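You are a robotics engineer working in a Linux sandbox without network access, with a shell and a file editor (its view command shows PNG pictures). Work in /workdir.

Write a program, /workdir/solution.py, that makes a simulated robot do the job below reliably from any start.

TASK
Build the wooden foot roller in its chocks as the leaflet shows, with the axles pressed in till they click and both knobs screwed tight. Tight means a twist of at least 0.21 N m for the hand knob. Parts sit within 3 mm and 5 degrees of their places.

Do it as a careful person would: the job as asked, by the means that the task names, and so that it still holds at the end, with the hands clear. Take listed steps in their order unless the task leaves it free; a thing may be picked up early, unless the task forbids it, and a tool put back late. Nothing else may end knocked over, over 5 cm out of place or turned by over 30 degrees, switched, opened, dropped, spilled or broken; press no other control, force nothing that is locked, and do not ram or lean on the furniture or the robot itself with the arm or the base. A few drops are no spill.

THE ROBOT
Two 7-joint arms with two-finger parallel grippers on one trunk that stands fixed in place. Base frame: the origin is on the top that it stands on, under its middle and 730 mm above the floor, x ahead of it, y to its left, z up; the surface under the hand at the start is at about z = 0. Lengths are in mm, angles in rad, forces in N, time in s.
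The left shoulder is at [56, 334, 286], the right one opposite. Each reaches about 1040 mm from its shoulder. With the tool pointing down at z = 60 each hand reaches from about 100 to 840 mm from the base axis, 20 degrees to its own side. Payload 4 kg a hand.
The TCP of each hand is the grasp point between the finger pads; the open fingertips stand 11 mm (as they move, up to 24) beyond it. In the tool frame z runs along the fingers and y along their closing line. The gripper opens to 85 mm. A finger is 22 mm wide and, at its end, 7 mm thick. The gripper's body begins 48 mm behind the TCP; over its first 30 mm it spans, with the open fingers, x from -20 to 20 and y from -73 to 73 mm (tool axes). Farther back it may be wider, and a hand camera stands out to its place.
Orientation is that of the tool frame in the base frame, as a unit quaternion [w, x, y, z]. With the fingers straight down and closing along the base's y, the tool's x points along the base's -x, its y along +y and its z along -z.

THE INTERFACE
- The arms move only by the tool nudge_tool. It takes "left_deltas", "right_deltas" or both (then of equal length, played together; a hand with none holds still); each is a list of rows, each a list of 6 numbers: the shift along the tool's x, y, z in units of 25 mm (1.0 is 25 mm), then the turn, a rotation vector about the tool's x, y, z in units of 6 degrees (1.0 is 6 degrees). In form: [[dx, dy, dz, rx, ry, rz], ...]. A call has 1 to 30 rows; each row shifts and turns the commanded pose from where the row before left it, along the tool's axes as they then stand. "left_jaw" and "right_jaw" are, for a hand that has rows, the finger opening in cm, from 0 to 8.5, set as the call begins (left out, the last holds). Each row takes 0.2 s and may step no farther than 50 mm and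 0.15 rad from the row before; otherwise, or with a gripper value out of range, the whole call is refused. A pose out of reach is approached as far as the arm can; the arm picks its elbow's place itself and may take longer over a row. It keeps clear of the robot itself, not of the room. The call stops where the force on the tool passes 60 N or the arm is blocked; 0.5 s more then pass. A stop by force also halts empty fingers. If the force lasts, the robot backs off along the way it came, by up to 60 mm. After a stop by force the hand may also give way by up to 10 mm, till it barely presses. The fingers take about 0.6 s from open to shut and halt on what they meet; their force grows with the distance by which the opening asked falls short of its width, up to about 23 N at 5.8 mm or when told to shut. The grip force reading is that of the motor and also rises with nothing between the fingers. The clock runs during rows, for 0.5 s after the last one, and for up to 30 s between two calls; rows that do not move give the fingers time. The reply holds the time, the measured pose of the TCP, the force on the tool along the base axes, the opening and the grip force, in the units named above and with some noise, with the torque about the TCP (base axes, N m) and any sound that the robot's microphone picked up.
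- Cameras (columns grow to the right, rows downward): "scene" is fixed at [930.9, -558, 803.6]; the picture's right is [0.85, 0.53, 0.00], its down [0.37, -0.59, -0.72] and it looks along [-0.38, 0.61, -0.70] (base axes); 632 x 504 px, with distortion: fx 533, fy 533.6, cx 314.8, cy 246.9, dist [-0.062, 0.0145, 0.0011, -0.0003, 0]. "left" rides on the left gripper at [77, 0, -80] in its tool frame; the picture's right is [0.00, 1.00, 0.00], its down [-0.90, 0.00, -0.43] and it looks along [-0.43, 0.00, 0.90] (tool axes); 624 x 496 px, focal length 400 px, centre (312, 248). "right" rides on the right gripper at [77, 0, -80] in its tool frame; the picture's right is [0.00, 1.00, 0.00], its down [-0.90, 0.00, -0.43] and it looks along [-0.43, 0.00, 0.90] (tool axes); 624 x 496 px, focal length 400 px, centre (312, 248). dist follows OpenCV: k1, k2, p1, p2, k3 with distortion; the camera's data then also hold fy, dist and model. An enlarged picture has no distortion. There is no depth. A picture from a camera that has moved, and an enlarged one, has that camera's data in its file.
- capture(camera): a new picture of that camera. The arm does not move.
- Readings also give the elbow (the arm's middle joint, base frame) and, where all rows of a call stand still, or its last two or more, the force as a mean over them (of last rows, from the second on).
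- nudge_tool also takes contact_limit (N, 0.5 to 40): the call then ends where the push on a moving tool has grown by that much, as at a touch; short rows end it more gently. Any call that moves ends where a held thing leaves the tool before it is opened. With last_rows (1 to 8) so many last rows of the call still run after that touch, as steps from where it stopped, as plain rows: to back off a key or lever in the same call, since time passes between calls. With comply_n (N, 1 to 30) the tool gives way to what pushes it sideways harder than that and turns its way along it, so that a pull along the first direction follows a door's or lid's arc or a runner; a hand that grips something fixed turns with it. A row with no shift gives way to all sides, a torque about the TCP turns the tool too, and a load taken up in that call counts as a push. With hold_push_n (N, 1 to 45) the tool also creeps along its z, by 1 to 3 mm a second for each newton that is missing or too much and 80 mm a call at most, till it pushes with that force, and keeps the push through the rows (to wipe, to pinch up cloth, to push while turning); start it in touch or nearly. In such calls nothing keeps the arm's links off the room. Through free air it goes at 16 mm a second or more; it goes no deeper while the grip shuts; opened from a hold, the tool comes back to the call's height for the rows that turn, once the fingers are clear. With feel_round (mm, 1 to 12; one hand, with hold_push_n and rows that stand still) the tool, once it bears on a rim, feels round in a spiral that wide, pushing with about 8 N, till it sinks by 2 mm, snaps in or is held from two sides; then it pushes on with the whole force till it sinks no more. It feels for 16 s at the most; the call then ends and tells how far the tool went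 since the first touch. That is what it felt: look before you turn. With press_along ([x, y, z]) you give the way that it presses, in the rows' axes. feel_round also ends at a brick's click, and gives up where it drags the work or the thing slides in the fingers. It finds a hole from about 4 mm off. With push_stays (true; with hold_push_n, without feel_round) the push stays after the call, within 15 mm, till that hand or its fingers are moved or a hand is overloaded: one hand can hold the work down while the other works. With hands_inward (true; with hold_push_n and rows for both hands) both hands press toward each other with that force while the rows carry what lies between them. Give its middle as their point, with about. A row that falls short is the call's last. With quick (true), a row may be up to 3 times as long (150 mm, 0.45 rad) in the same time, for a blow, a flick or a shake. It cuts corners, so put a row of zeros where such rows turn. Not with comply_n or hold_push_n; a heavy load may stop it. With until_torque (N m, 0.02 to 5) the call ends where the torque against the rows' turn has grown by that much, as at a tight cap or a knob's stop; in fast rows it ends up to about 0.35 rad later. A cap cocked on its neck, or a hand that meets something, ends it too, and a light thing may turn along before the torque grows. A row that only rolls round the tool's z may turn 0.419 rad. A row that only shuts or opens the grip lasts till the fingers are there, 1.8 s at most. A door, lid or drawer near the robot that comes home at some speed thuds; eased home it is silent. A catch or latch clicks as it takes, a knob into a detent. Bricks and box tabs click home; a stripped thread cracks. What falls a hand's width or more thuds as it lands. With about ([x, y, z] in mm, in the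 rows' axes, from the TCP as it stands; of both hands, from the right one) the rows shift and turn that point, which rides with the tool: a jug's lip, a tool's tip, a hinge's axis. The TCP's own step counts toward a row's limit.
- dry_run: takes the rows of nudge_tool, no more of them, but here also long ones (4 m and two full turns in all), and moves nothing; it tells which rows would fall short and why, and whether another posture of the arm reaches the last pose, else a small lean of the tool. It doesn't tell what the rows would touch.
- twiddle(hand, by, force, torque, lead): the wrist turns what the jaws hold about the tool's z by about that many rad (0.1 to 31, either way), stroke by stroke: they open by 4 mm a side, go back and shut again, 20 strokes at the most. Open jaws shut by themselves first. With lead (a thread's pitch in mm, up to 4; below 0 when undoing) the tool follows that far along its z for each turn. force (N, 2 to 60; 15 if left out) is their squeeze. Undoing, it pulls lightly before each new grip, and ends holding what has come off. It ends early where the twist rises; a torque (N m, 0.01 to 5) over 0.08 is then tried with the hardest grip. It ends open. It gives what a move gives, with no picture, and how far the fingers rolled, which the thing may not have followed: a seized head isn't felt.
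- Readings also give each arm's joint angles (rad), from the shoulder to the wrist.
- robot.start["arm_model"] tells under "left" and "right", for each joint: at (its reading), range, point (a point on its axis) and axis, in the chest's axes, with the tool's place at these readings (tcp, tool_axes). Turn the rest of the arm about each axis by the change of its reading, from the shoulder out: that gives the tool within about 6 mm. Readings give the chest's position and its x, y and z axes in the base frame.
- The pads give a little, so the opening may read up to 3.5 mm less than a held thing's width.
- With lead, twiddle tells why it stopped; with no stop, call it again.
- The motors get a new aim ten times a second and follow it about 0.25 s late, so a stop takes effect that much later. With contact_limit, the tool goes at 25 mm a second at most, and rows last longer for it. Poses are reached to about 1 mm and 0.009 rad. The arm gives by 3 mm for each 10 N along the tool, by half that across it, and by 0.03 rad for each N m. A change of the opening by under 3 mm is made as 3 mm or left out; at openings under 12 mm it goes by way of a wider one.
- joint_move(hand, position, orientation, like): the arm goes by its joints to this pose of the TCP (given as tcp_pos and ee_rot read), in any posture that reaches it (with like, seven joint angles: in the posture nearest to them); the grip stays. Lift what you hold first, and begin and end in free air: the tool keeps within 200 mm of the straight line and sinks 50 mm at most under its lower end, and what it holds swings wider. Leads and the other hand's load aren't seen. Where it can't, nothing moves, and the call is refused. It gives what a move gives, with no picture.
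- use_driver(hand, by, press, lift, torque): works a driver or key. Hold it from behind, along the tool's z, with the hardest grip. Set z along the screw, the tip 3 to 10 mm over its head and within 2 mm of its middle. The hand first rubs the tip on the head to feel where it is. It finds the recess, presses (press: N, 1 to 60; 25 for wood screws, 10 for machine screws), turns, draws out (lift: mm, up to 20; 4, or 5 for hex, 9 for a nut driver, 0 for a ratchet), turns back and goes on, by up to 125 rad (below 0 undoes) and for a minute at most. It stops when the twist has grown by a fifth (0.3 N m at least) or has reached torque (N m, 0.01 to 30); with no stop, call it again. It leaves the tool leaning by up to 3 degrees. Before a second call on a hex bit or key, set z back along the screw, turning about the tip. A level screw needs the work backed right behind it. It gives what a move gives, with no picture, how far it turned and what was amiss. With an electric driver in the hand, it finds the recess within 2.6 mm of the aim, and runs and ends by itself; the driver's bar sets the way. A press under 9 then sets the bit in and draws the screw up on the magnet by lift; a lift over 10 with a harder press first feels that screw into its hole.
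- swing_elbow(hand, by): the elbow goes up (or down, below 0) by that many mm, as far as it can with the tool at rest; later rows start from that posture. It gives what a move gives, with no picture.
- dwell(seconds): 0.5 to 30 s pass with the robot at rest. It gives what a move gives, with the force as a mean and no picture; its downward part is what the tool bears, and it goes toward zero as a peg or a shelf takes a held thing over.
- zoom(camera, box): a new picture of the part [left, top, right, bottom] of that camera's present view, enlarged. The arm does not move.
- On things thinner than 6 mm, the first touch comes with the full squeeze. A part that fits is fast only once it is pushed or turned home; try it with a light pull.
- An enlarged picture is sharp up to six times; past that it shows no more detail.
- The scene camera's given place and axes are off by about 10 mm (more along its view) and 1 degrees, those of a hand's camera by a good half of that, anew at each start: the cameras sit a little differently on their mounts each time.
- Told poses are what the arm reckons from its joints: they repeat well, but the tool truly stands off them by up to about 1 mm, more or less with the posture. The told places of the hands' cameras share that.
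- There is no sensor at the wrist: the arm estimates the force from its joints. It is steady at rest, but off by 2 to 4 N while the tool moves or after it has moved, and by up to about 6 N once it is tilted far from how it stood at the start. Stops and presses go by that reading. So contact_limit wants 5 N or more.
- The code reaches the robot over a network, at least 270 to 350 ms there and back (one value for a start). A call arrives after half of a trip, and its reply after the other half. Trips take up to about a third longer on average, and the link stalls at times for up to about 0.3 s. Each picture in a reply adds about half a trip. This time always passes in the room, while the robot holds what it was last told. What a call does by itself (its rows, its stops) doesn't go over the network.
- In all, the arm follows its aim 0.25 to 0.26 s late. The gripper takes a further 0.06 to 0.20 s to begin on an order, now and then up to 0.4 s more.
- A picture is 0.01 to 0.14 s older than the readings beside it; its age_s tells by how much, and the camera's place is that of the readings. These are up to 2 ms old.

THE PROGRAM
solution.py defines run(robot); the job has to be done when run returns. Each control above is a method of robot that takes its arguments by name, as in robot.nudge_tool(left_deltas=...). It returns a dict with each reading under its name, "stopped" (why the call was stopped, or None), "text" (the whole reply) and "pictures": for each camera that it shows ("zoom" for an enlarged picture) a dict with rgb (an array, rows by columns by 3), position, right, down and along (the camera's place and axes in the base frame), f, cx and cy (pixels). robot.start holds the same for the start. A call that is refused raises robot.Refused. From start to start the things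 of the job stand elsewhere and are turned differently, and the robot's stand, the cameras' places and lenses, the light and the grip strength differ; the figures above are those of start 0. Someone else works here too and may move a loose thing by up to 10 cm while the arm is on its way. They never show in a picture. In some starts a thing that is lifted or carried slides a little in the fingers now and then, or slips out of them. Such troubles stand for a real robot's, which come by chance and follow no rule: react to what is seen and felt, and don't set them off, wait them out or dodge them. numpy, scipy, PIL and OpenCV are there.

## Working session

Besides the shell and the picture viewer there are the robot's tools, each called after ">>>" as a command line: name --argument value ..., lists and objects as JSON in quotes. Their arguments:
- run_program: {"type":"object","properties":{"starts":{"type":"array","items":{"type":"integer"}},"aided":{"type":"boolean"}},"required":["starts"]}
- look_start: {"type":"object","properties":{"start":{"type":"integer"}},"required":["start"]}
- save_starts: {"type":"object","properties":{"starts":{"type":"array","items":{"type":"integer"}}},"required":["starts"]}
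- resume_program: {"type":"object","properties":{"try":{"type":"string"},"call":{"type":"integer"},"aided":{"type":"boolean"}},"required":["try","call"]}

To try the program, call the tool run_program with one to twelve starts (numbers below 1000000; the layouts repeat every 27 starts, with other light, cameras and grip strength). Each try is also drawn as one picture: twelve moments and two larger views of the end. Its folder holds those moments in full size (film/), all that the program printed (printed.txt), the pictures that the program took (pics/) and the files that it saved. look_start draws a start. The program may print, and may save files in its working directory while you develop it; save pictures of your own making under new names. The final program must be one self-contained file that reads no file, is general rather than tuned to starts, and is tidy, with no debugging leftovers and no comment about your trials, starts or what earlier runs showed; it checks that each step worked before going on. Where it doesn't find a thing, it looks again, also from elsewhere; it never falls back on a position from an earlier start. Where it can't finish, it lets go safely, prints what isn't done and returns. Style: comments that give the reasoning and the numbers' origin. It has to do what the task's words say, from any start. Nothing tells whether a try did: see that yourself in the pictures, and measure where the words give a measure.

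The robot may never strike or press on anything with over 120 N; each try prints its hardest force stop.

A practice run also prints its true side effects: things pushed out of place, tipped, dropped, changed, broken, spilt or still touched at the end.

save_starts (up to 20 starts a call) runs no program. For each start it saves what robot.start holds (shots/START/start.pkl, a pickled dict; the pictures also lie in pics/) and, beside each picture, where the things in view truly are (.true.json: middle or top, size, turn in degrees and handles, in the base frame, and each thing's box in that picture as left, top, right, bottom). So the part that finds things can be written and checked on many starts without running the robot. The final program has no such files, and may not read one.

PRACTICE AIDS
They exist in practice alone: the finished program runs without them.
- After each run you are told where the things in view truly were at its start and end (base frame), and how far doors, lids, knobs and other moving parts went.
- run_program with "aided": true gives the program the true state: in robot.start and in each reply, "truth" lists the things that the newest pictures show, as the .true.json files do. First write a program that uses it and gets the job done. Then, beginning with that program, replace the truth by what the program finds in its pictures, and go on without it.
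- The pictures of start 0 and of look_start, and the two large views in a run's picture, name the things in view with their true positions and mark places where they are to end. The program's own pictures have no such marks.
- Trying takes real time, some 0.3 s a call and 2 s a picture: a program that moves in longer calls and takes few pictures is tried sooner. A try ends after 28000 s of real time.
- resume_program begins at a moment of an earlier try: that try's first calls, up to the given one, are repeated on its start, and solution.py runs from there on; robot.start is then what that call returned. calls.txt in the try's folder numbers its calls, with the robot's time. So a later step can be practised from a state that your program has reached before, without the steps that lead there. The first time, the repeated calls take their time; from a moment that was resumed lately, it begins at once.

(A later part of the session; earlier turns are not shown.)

>>> run_program --starts '[81,84,86,87,88,92,103,106]' --aided true

```text
start 81: the program crashed; ended at 1579 s after 802 calls; force stops 0; side effects: none; picture: runs/029_start81/film.png
truly, at the start (base frame, mm): ribbed roller middle [728.0, 7.0, 15.0], turned 90.0 degrees; studded roller middle [518.0, 242.0, 35.0], turned 92.0 degrees; waisted roller middle [577.0, 250.0, 35.0], turned -141.0 degrees; studded roller middle [381.0, -176.0, 35.0], turned 10.0 degrees; ribbed roller middle [526.0, 414.0, 35.0], turned -9.0 degrees; studded roller middle [597.0, -18.0, 35.0], turned -131.0 degrees; ribbed roller middle [601.0, -298.0, 35.0], turned -178.0 degrees; waisted roller middle [340.0, -270.0, 15.0], turned 90.0 degrees; ribbed roller middle [628.0, 245.0, 35.0], turned 90.0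 degrees; studded roller middle [610.0, 372.0, 35.0], turned 137.0 degrees; spacer middle [633.0, -95.0, 59.0], turned 90.0 degrees; spacer middle [633.0, 145.0, 59.0], turned 90.0 degrees; side rail with holes middle [423.0, 25.0, 20.0], turned 90.0 degrees; axle middle [438.0, -365.0, 76.0], turned 90.0 degrees; axle middle [438.0, -320.0, 76.0], turned 90.0 degrees; axle middle [438.0, -275.0, 76.0], turned 90.0 degrees
truly, at the end (base frame, mm): studded roller middle [532.0, 65.0, 51.0], turned 121.0 degrees; waisted roller middle [533.0, 25.0, 51.0], turned 164.0 degrees; studded roller middle [533.0, -16.0, 51.0], turned 92.0 degrees; ribbed roller middle [532.0, 105.0, 51.0], turned -20.0 degrees; ribbed roller middle [533.0, -56.0, 51.0], turned -176.0 degrees; ribbed roller middle [533.0, 65.0, 97.0], turned 91.0 degrees; spacer middle [533.0, -98.0, 75.0], turned 90.0 degrees; spacer middle [533.0, 147.0, 75.0], turned -93.0 degrees; side rail with holes middle [533.0, 24.0, 130.0], turned 90.0 degrees; hand knob middle [519.0, 265.0, 24.0], turned 71.0 degrees; hand knob middle [583.0, 314.0, 24.0], turned 60.0 degrees; side rail with rods middle [533.0, 25.0, 83.0], turned 90.0 degrees; green work board middle [533.0, 25.0, 19.0], turned 90.0 degrees; foot roller leaflet middle [215.0, 34.0, 133.0], turned 82.0 degrees; small yellow t-shirt middle [243.0, -379.0, 28.0], its own corners (two of the hem, then the upper outer ends) [[306.0, -397.0, 2.0], [277.0, -310.0, 2.0], [247.0, -283.0, 1.0], [287.0, -461.0, 1.0]], the middle of its top edge [143.0, -358.0, 2.0], 20% lying open
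Setback: injected roller.
Setback: the fingers shut to 0 mm where 32 were expected.
Setback: the ribbed part is not where it was seen.
Setback: the hand met something on its way down to a part.
Traceback (most recent call last):
  File "solution.py", line 1807, in run
    _run(_Rob(robot))
    ~~~~^^^^^^^^^^^^^
  File "solution.py", line 1727, in run
    job.run()
    ~~~~~~~^^
  File "solution.py", line 1203, in run
    self.advance(slots)
    ~~~~~~~~~~~~^^^^^^^
  File "solution.py", line 1637, in advance
    self.fit(choice[1])
    ~~~~~~~~^^^^^^^^^^^
  File "solution.py", line 1648, in fit
    self.lower(slot.place, ROD_TOP, ROD_TOP - KNOB_CUP)
    ~~~~~~~~~~^^^^^^^^^^^^^^^^^^^^^^^^^^^^^^^^^^^^^^^^^
  File "solution.py", line 1831, in _l2
    return _lower(self,place,rim,bottom)
  File "solution.py", line 1575, in lower
    arm.travel(target + UP * (rim - bottom + load.slide + 8), yaw)
    ~~~~~~~~~~^^^^^^^^^^^^^^^^^^^^^^^^^^^^^^^^^^^^^^^^^^^^^^^^^^^^
  File "solution.py", line 1829, in t2
    arm.load=None; arm.set_jaw(0); _state(self,f'INJECT {k} f={f:.2f}'); raise Setback('injected '+k)
                                   ~~~~~~^^^^^^^^^^^^^^^^^^^^^^^^^^^^^^
  File "solution.py", line 1814, in _state
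    log('STATE',tag,[(t['name'][:6],np.round(j.base.local(t['centre'])).astype(int).tolist(),round(t['centre'][2]),t['tilt']) for t in T if t['tilt']>5 or (t['name']=='axle' and 0)])
                                                                                                                                            ~^^^^^^^^
KeyError: 'tilt'

start 84: the program ran to its end; ended at 2055 s after 854 calls; force stops 0; side effects: none; picture: runs/029_start84/film.png
truly, at the start (base frame, mm): ribbed roller middle [679.0, -8.0, 35.0], turned 95.0 degrees; studded roller middle [504.0, 211.0, 35.0], turned 95.0 degrees; waisted roller middle [570.0, 186.0, 35.0], turned 140.0 degrees; studded roller middle [638.0, -422.0, 35.0], turned -154.0 degrees; ribbed roller middle [508.0, 290.0, 35.0], turned 170.0 degrees; studded roller middle [333.0, -430.0, 15.0], turned -91.0 degrees; ribbed roller middle [627.0, -236.0, 35.0], turned -95.0 degrees; waisted roller middle [692.0, -186.0, 35.0], turned -53.0 degrees; ribbed roller middle [615.0, 129.0, 35.0], turned -7.0 degrees; studded roller middle [620.0, 266.0, 35.0], turned -100.0 degrees; spacer middle [633.0, -195.0, 59.0], turned 90.0 degrees; spacer middle [633.0, 45.0, 59.0], turned 90.0 degrees; side rail with holes middle [418.0, -102.0, 20.0], turned 81.0 degrees; axle middle [438.0, -465.0, 76.0], turned 90.0 degrees; axle middle [438.0, -420.0, 76.0], turned 90.0 degrees; axle middle [438.0, -375.0, 76.0], turned 90.0 degrees
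truly, at the end (base frame, mm): ribbed roller middle [532.0, -115.0, 97.0], turned 17.0 degrees; studded roller middle [533.0, 5.0, 97.0], turned 75.0 degrees; waisted roller middle [533.0, -75.0, 97.0], turned 140.0 degrees; studded roller middle [533.0, -115.0, 51.0], turned -161.0 degrees; ribbed roller middle [533.0, 5.0, 51.0], turned 160.0 degrees; studded roller middle [533.0, -155.0, 97.0], turned -148.0 degrees; ribbed roller middle [533.0, -155.0, 51.0], turned 100.0 degrees; waisted roller middle [533.0, -75.0, 51.0], turned -7.0 degrees; ribbed roller middle [533.0, -34.0, 97.0], turned -8.0 degrees; studded roller middle [533.0, -35.0, 51.0], turned -81.0 degrees; spacer middle [532.0, -196.0, 75.0], turned 90.0 degrees; spacer middle [534.0, 47.0, 75.0], turned 89.0 degrees; side rail with holes middle [533.0, -75.0, 130.0], turned 89.0 degrees; hand knob middle [533.0, 47.0, 150.0], turned -3.0 degrees; hand knob middle [532.0, -197.0, 150.0], turned 144.0 degrees; small yellow t-shirt middle [243.0, -479.0, 28.0], its own corners (two of the hem, then the upper outer ends) [[306.0, -497.0, 2.0], [277.0, -410.0, 2.0], [247.0, -383.0, 1.0], [287.0, -561.0, 1.0]], the middle of its top edge [143.0, -458.0, 2.0], 20% lying open
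Setback: injected roller.
Setback: injected spacer.
Setback: the fingers shut to 8 mm where 32 were expected.
Setback: the fingers shut to 36 mm where 32 were expected.
The foot roller is built.

start 86: the program ran to its end; ended at 1909 s after 793 calls; force stops 0; side effects: none; picture: runs/029_start86/film.png
truly, at the start (base frame, mm): ribbed roller middle [574.0, -257.0, 35.0], turned 19.0 degrees; studded roller middle [481.0, 136.0, 35.0], turned 164.0 degrees; waisted roller middle [580.0, 277.0, 35.0], turned -70.0 degrees; studded roller middle [641.0, -338.0, 35.0], turned -154.0 degrees; ribbed roller middle [414.0, 216.0, 35.0], turned 80.0 degrees; studded roller middle [624.0, -36.0, 35.0], turned -145.0 degrees; ribbed roller middle [293.0, -394.0, 15.0], turned 83.0 degrees; waisted roller middle [434.0, -357.0, 35.0], turned -104.0 degrees; ribbed roller middle [482.0, 264.0, 35.0], turned -82.0 degrees; studded roller middle [581.0, 180.0, 35.0], turned 162.0 degrees; spacer middle [583.0, -195.0, 59.0], turned 90.0 degrees; spacer middle [583.0, 45.0, 59.0], turned 90.0 degrees; side rail with holes middle [373.0, -75.0, 20.0], turned 90.0 degrees; axle middle [388.0, -465.0, 76.0], turned 90.0 degrees; axle middle [388.0, -420.0, 76.0], turned 90.0 degrees; axle middle [388.0, -375.0, 76.0], turned 90.0 degrees
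truly, at the end (base frame, mm): ribbed roller middle [483.0, -155.0, 51.0], turned 16.0 degrees; studded roller middle [483.0, -155.0, 97.0], turned 124.0 degrees; waisted roller middle [483.0, -75.0, 51.0], turned -68.0 degrees; studded roller middle [483.0, -115.0, 51.0], turned -164.0 degrees; ribbed roller middle [483.0, -35.0, 97.0], turned 80.0 degrees; studded roller middle [484.0, -35.0, 51.0], turned -145.0 degrees; ribbed roller middle [483.0, -115.0, 97.0], turned 82.0 degrees; waisted roller middle [483.0, -75.0, 97.0], turned -16.0 degrees; ribbed roller middle [484.0, 5.0, 51.0], turned -91.0 degrees; studded roller middle [484.0, 5.0, 97.0], turned 120.0 degrees; spacer middle [483.0, -197.0, 75.0], turned 90.0 degrees; spacer middle [483.0, 47.0, 75.0], turned 89.0 degrees; side rail with holes middle [483.0, -75.0, 130.0], turned 89.0 degrees; hand knob middle [483.0, 47.0, 150.0], turned 105.0 degrees; hand knob middle [483.0, -197.0, 150.0], turned -62.0 degrees; small yellow t-shirt middle [193.0, -479.0, 28.0], its own corners (two of the hem, then the upper outer ends) [[256.0, -497.0, 2.0], [227.0, -410.0, 2.0], [197.0, -383.0, 1.0], [237.0, -561.0, 1.0]], the middle of its top edge [93.0, -458.0, 2.0], 20% lying open
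Setback: injected axle.
Setback: injected roller.
Setback: injected spacer.
Setback: injected knob.
The foot roller is built.

start 87: the program ran to its end; ended at 2155 s after 960 calls; force stops 0; side effects: none; picture: runs/029_start87/film.png
truly, at the start (base frame, mm): ribbed roller middle [381.0, -264.0, 35.0], turned 101.0 degrees; studded roller middle [611.0, 178.0, 35.0], turned -169.0 degrees; waisted roller middle [515.0, 154.0, 35.0], turned 131.0 degrees; studded roller middle [511.0, -436.0, 35.0], turned -75.0 degrees; ribbed roller middle [501.0, 290.0, 35.0], turned -109.0 degrees; studded roller middle [588.0, -393.0, 35.0], turned -59.0 degrees; ribbed roller middle [335.0, -276.0, 15.0], turned -96.0 degrees; waisted roller middle [570.0, -281.0, 35.0], turned 26.0 degrees; ribbed roller middle [615.0, 313.0, 35.0], turned 17.0 degrees; studded roller middle [605.0, 124.0, 35.0], turned 70.0 degrees; spacer middle [633.0, -195.0, 59.0], turned 90.0 degrees; spacer middle [633.0, 45.0, 59.0], turned 90.0 degrees; side rail with holes middle [445.0, -45.0, 20.0], turned -92.0 degrees; axle middle [438.0, -465.0, 76.0], turned 90.0 degrees; axle middle [438.0, -420.0, 76.0], turned 90.0 degrees; axle middle [438.0, -375.0, 76.0], turned 90.0 degrees
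truly, at the end (base frame, mm): ribbed roller middle [533.0, -156.0, 51.0], turned 163.0 degrees; studded roller middle [534.0, -35.0, 51.0], turned -164.0 degrees; waisted roller middle [534.0, -76.0, 97.0], turned 16.0 degrees; studded roller middle [534.0, -115.0, 51.0], turned -77.0 degrees; ribbed roller middle [534.0, -35.0, 97.0], turned -59.0 degrees; studded roller middle [534.0, -155.0, 97.0], turned -55.0 degrees; ribbed roller middle [534.0, -116.0, 97.0], turned 40.0 degrees; waisted roller middle [534.0, -76.0, 51.0], turned 16.0 degrees; ribbed roller middle [533.0, 4.0, 51.0], turned 19.0 degrees; studded roller middle [534.0, 4.0, 97.0], turned 66.0 degrees; spacer middle [532.0, -198.0, 75.0], turned 68.0 degrees; spacer middle [534.0, 46.0, 75.0], turned -159.0 degrees; side rail with holes middle [533.0, -75.0, 130.0], turned -91.0 degrees; hand knob middle [534.0, 47.0, 150.0], turned 90.0 degrees; hand knob middle [533.0, -197.0, 150.0], turned -48.0 degrees; small yellow t-shirt middle [243.0, -479.0, 28.0], its own corners (two of the hem, then the upper outer ends) [[306.0, -497.0, 2.0], [277.0, -410.0, 2.0], [247.0, -383.0, 1.0], [287.0, -561.0, 1.0]], the middle of its top edge [143.0, -458.0, 2.0], 20% lying open
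Setback: injected axle.
Setback: the fingers shut to 8 mm where 30 were expected.
Setback: the waisted part is not where it was seen.
Setback: the top rail had to be drawn clear of the waisted part.
Setback: injected knob.
The foot roller is built.

start 88: the program ran to its end; ended at 3043 s after 1733 calls; force stops 0; side effects: none; picture: runs/029_start88/film.png
truly, at the start (base frame, mm): ribbed roller middle [332.0, -352.0, 15.0], turned -96.0 degrees; studded roller middle [460.0, 128.0, 35.0], turned 172.0 degrees; waisted roller middle [553.0, 307.0, 35.0], turned -42.0 degrees; studded roller middle [448.0, -231.0, 35.0], turned 47.0 degrees; ribbed roller middle [575.0, 198.0, 35.0], turned 115.0 degrees; studded roller middle [597.0, -128.0, 35.0], turned 104.0 degrees; ribbed roller middle [564.0, -357.0, 35.0], turned -20.0 degrees; waisted roller middle [390.0, -287.0, 35.0], turned -64.0 degrees; ribbed roller middle [628.0, 145.0, 35.0], turned 90.0 degrees; studded roller middle [457.0, 242.0, 35.0], turned -7.0 degrees; spacer middle [633.0, -195.0, 59.0], turned 90.0 degrees; spacer middle [633.0, 45.0, 59.0], turned 90.0 degrees; side rail with holes middle [415.0, -52.0, 20.0], turned 86.0 degrees; axle middle [438.0, -465.0, 76.0], turned 90.0 degrees; axle middle [438.0, -420.0, 76.0], turned 90.0 degrees; axle middle [438.0, -375.0, 76.0], turned 90.0 degrees
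truly, at the end (base frame, mm): ribbed roller middle [332.0, -352.0, 15.0], turned -96.0 degrees; studded roller middle [533.0, 5.0, 97.0], turned 171.0 degrees; waisted roller middle [533.0, -75.0, 97.0], turned -61.0 degrees; studded roller middle [532.0, -115.0, 51.0], turned 57.0 degrees; ribbed roller middle [533.0, 5.0, 51.0], turned 121.0 degrees; studded roller middle [532.0, -155.0, 97.0], turned 23.0 degrees; ribbed roller middle [532.0, -155.0, 51.0], turned -15.0 degrees; waisted roller middle [532.0, -75.0, 51.0], turned 17.0 degrees; ribbed roller middle [533.0, -35.0, 97.0], turned 90.0 degrees; studded roller middle [533.0, -36.0, 51.0], turned -25.0 degrees; spacer middle [633.0, -195.0, 59.0], turned 90.0 degrees; spacer middle [633.0, 45.0, 59.0], turned 90.0 degrees; side rail with holes middle [415.0, -52.0, 20.0], turned 86.0 degrees; axle middle [533.0, -155.0, 76.0], turned 96.0 degrees; axle middle [533.0, -115.0, 76.0], turned 90.0 degrees; axle middle [533.0, -75.0, 76.0], turned 90.0 degrees
Setback: injected axle.
Setback: a part slipped out of the right hand.
Setback: the fingers shut to 0 mm where 8 were expected.
Setback: the ribbed part is not where it was seen.
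Setback: injected roller.
Setback: the ribbed part is not where it was seen.
Setback: the ribbed part is not where it was seen.
Setback: the ribbed part is not where it was seen.
Setback: the ribbed part is not where it was seen.
Setback: the ribbed part is not where it was seen.
Setback: the ribbed part is not where it was seen.
Setback: the ribbed part is not where it was seen.
Setback: there is no room to take the ribbed part.
Setback: the ribbed part is not where it was seen.
Setback: the ribbed part is not where it was seen.
Setback: the ribbed part is not where it was seen.
Setback: there is no room to take the ribbed part.
Setback: the ribbed part is not where it was seen.
Setback: there is no room to take the ribbed part.
Setback: the ribbed part is not where it was seen.
Not finished, as fifteen tries in a row have fitted nothing. Not done: upper rollers, spacers, top rail, knobs.

start 92: the program ran to its end; ended at 2071 s after 1188 calls; force stops 0; side effects: none; picture: runs/029_start92/film.png
truly, at the start (base frame, mm): ribbed roller middle [594.0, -185.0, 35.0], turned -168.0 degrees; studded roller middle [465.0, 399.0, 35.0], turned 18.0 degrees; waisted roller middle [613.0, 233.0, 35.0], turned -94.0 degrees; studded roller middle [329.0, -240.0, 15.0], turned -93.0 degrees; ribbed roller middle [627.0, 293.0, 35.0], turned 132.0 degrees; studded roller middle [489.0, -170.0, 35.0], turned 31.0 degrees; ribbed roller middle [666.0, -280.0, 35.0], turned 20.0 degrees; waisted roller middle [492.0, -276.0, 35.0], turned -119.0 degrees; ribbed roller middle [633.0, 376.0, 35.0], turned 22.0 degrees; studded roller middle [545.0, 375.0, 35.0], turned 14.0 degrees; spacer middle [633.0, -95.0, 59.0], turned 90.0 degrees; spacer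 middle [633.0, 145.0, 59.0], turned 90.0 degrees; side rail with holes middle [423.0, 25.0, 20.0], turned 90.0 degrees; axle middle [438.0, -365.0, 76.0], turned 90.0 degrees; axle middle [438.0, -320.0, 76.0], turned 90.0 degrees; axle middle [438.0, -275.0, 76.0], turned 90.0 degrees
truly, at the end (base frame, mm): ribbed roller middle [594.0, -185.0, 35.0], turned -168.0 degrees; studded roller middle [465.0, 399.0, 35.0], turned 18.0 degrees; waisted roller middle [613.0, 233.0, 35.0], turned -94.0 degrees; studded roller middle [329.0, -240.0, 15.0], turned -93.0 degrees; ribbed roller middle [627.0, 293.0, 35.0], turned 132.0 degrees; studded roller middle [489.0, -170.0, 35.0], turned 31.0 degrees; ribbed roller middle [666.0, -280.0, 35.0], turned 20.0 degrees; waisted roller middle [492.0, -276.0, 35.0], turned -119.0 degrees; ribbed roller middle [633.0, 376.0, 35.0], turned 22.0 degrees; studded roller middle [545.0, 375.0, 35.0], turned 14.0 degrees; spacer middle [633.0, -95.0, 59.0], turned 90.0 degrees; spacer middle [633.0, 145.0, 59.0], turned 90.0 degrees; side rail with holes middle [423.0, 25.0, 20.0], turned 90.0 degrees; axle middle [533.0, -55.0, 76.0], turned 90.0 degrees; axle middle [533.0, -15.0, 76.0], turned 90.0 degrees; axle middle [533.0, 25.0, 76.0], turned 90.0 degrees
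Setback: injected axle.
Setback: parts are missing: 1 axle.
Setback: parts are missing: 1 axle.
Setback: parts are missing: 1 axle.
Setback: parts are missing: 1 axle.
Setback: there is no room to take the axle part.
Setback: parts are missing: 1 axle.
Setback: parts are missing: 1 axle.
Setback: parts are missing: 1 axle.
Setback: there is no room to take the axle part.
Setback: parts are missing: 1 axle.
Setback: parts are missing: 1 axle.
Setback: parts are missing: 1 axle.
Setback: there is no room to take the axle part.
Setback: parts are missing: 1 axle.
Setback: parts are missing: 1 axle.
Not finished, as fifteen tries in a row have fitted nothing. Not done: axles, lower rollers, upper rollers, spacers, top rail, knobs.

start 103: the program ran to its end; ended at 1909 s after 1144 calls; force stops 0; side effects: none; picture: runs/029_start103/film.png
truly, at the start (base frame, mm): ribbed roller middle [602.0, -98.0, 35.0], turned 153.0 degrees; studded roller middle [484.0, 185.0, 35.0], turned -4.0 degrees; waisted roller middle [478.0, 119.0, 35.0], turned -180.0 degrees; studded roller middle [390.0, -334.0, 35.0], turned 42.0 degrees; ribbed roller middle [617.0, 308.0, 35.0], turned 153.0 degrees; studded roller middle [336.0, -338.0, 23.0], turned 73.0 degrees; ribbed roller middle [658.0, -104.0, 35.0], turned 68.0 degrees; waisted roller middle [499.0, -325.0, 35.0], turned -5.0 degrees; ribbed roller middle [607.0, 138.0, 35.0], turned 81.0 degrees; studded roller middle [609.0, 243.0, 35.0], turned -110.0 degrees; spacer middle [633.0, -195.0, 59.0], turned 90.0 degrees; spacer middle [633.0, 45.0, 59.0], turned 90.0 degrees; side rail with holes middle [423.0, -75.0, 20.0], turned 90.0 degrees; axle middle [438.0, -465.0, 76.0], turned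 90.0 degrees; axle middle [438.0, -420.0, 76.0], turned 90.0 degrees; axle middle [438.0, -375.0, 76.0], turned 90.0 degrees
truly, at the end (base frame, mm): ribbed roller middle [602.0, -98.0, 35.0], turned 153.0 degrees; studded roller middle [484.0, 185.0, 35.0], turned -4.0 degrees; waisted roller middle [478.0, 119.0, 35.0], turned -180.0 degrees; studded roller middle [390.0, -334.0, 35.0], turned 42.0 degrees; ribbed roller middle [617.0, 308.0, 35.0], turned 153.0 degrees; studded roller middle [336.0, -338.0, 23.0], turned 73.0 degrees; ribbed roller middle [658.0, -104.0, 35.0], turned 68.0 degrees; waisted roller middle [499.0, -325.0, 35.0], turned -5.0 degrees; ribbed roller middle [607.0, 138.0, 35.0], turned 81.0 degrees; studded roller middle [609.0, 243.0, 35.0], turned -110.0 degrees; spacer middle [633.0, -195.0, 59.0], turned 90.0 degrees; spacer middle [633.0, 45.0, 59.0], turned 90.0 degrees; side rail with holes middle [423.0, -75.0, 20.0], turned 90.0 degrees; axle middle [533.0, -155.0, 76.0], turned 90.0 degrees; axle middle [533.0, -115.0, 76.0], turned 90.0 degrees; axle middle [533.0, -75.0, 76.0], turned 90.0 degrees
Setback: injected axle.
Setback: there is no room to take the axle part.
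Setback: there is no room to take the axle part.
Setback: parts are missing: 1 axle.
Setback: parts are missing: 1 axle.
Setback: parts are missing: 1 axle.
Setback: there is no room to take the axle part.
Setback: parts are missing: 1 axle.
Setback: parts are missing: 1 axle.
Setback: parts are missing: 1 axle.
Setback: there is no room to take the axle part.
Setback: parts are missing: 1 axle.
Setback: parts are missing: 1 axle.
Setback: parts are missing: 1 axle.
Setback: there is no room to take the axle part.
Setback: parts are missing: 1 axle.
Not finished, as fifteen tries in a row have fitted nothing. Not done: axles, lower rollers, upper rollers, spacers, top rail, knobs.

start 106: the program ran to its end; ended at 1817 s after 761 calls; force stops 0; side effects: none; picture: runs/029_start106/film.png
truly, at the start (base frame, mm): ribbed roller middle [608.0, -235.0, 35.0], turned -10.0 degrees; studded roller middle [501.0, 236.0, 35.0], turned 164.0 degrees; waisted roller middle [619.0, 305.0, 35.0], turned -83.0 degrees; studded roller middle [490.0, -286.0, 35.0], turned 60.0 degrees; ribbed roller middle [578.0, 246.0, 35.0], turned -71.0 degrees; studded roller middle [677.0, -425.0, 35.0], turned -13.0 degrees; ribbed roller middle [684.0, -105.0, 35.0], turned 19.0 degrees; waisted roller middle [688.0, -353.0, 35.0], turned 65.0 degrees; ribbed roller middle [555.0, 164.0, 35.0], turned 97.0 degrees; studded roller middle [615.0, 174.0, 35.0], turned -171.0 degrees; spacer middle [633.0, -195.0, 59.0], turned 90.0 degrees; spacer middle [633.0, 45.0, 59.0], turned 90.0 degrees; side rail with holes middle [440.0, -19.0, 20.0], turned 76.0 degrees; axle middle [438.0, -465.0, 76.0], turned 90.0 degrees; axle middle [438.0, -420.0, 76.0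], turned 90.0 degrees; axle middle [438.0, -375.0, 76.0], turned 90.0 degrees
truly, at the end (base frame, mm): ribbed roller middle [533.0, -115.0, 97.0], turned 50.0 degrees; studded roller middle [534.0, -35.0, 51.0], turned -159.0 degrees; waisted roller middle [533.0, -75.0, 51.0], turned -95.0 degrees; studded roller middle [533.0, -155.0, 97.0], turned 62.0 degrees; ribbed roller middle [533.0, 5.0, 51.0], turned -45.0 degrees; studded roller middle [533.0, -115.0, 51.0], turned -18.0 degrees; ribbed roller middle [533.0, -155.0, 51.0], turned 17.0 degrees; waisted roller middle [534.0, -75.0, 97.0], turned 64.0 degrees; ribbed roller middle [534.0, -35.0, 97.0], turned 96.0 degrees; studded roller middle [534.0, 5.0, 97.0], turned -130.0 degrees; spacer middle [533.0, -197.0, 75.0], turned 90.0 degrees; spacer middle [534.0, 47.0, 75.0], turned 96.0 degrees; side rail with holes middle [533.0, -76.0, 130.0], turned 90.0 degrees; hand knob middle [533.0, 47.0, 150.0], turned -124.0 degrees; hand knob middle [533.0, -197.0, 150.0], turned 110.0 degrees; small yellow t-shirt middle [243.0, -479.0, 28.0], its own corners (two of the hem, then the upper outer ends) [[306.0, -497.0, 2.0], [277.0, -410.0, 2.0], [247.0, -383.0, 1.0], [287.0, -561.0, 1.0]], the middle of its top edge [143.0, -458.0, 2.0], 20% lying open
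Setback: the fingers shut to 0 mm where 8 were expected.
Setback: injected roller.
Setback: the fingers shut to 0 mm where 32 were expected.
Setback: injected spacer.
Setback: injected knob.
The foot roller is built.
```

```bash
cd /workdir; ls; ls runs | tail -20; wc -l src/*; cat build.sh
```

```text
__pycache__
build.sh
dev
pics
runs
shots
solution.py
src
start0
tmp
tools_m.py
024_start72
025_start55
025_start56
025_start58
025_start62
025_start69
025_start75
025_start77
025_start80
026_start51
027_start51
028_start51
029_start103
029_start106
029_start81
029_start84
029_start86
029_start87
029_start88
029_start92
   98 src/00_head.py
  281 src/10_view.py
  424 src/20_parts.py
  252 src/30_arm.py
  111 src/40_room.py
  568 src/50_job.py
 1734 total
#!/bin/bash
# build.sh [extra dev files...]  -> solution.py
cd /workdir; cat src/*.py "$@" > solution.py; python3 -m py_compile solution.py && wc -l solution.py
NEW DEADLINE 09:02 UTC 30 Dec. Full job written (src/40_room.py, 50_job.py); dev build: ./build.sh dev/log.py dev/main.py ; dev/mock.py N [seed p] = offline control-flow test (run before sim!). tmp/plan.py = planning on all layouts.
Run 014 (aided logs): 27 ok, 33 ok, 36 axle slipped out and lay on the top rail (451,7,32) -> lying axle recovery needed
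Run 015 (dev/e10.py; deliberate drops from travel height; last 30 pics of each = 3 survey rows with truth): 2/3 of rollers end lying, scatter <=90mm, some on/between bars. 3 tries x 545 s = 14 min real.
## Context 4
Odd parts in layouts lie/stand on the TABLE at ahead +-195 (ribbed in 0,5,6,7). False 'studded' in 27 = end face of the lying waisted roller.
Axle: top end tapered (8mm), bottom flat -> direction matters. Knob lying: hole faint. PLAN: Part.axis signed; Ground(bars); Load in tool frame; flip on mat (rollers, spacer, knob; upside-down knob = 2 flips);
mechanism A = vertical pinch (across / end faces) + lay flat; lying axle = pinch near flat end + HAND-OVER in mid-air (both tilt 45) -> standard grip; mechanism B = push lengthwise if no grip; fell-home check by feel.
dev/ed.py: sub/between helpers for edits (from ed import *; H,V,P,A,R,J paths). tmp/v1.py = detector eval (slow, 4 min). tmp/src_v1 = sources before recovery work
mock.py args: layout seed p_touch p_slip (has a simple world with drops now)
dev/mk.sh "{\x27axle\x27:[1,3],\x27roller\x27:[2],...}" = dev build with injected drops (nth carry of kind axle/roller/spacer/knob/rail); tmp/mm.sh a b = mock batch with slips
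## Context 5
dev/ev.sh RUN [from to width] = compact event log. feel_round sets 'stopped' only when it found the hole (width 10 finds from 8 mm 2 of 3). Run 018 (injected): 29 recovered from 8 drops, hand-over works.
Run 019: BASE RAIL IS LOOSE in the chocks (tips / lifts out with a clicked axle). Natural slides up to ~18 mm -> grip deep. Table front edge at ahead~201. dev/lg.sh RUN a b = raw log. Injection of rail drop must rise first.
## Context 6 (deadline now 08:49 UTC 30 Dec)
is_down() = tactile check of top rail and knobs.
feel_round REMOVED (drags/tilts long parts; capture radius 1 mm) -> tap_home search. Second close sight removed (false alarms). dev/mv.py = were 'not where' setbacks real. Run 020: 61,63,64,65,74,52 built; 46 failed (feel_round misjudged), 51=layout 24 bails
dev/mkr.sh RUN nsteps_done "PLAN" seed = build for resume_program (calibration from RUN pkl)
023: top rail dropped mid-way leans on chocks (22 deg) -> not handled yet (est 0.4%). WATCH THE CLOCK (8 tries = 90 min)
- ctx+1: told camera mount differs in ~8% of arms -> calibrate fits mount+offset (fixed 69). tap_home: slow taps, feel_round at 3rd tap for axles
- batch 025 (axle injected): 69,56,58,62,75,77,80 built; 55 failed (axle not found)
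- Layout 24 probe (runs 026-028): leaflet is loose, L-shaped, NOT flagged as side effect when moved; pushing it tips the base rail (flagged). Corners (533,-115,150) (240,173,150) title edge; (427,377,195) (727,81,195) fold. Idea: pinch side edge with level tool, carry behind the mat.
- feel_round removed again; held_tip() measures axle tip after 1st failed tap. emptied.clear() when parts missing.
```

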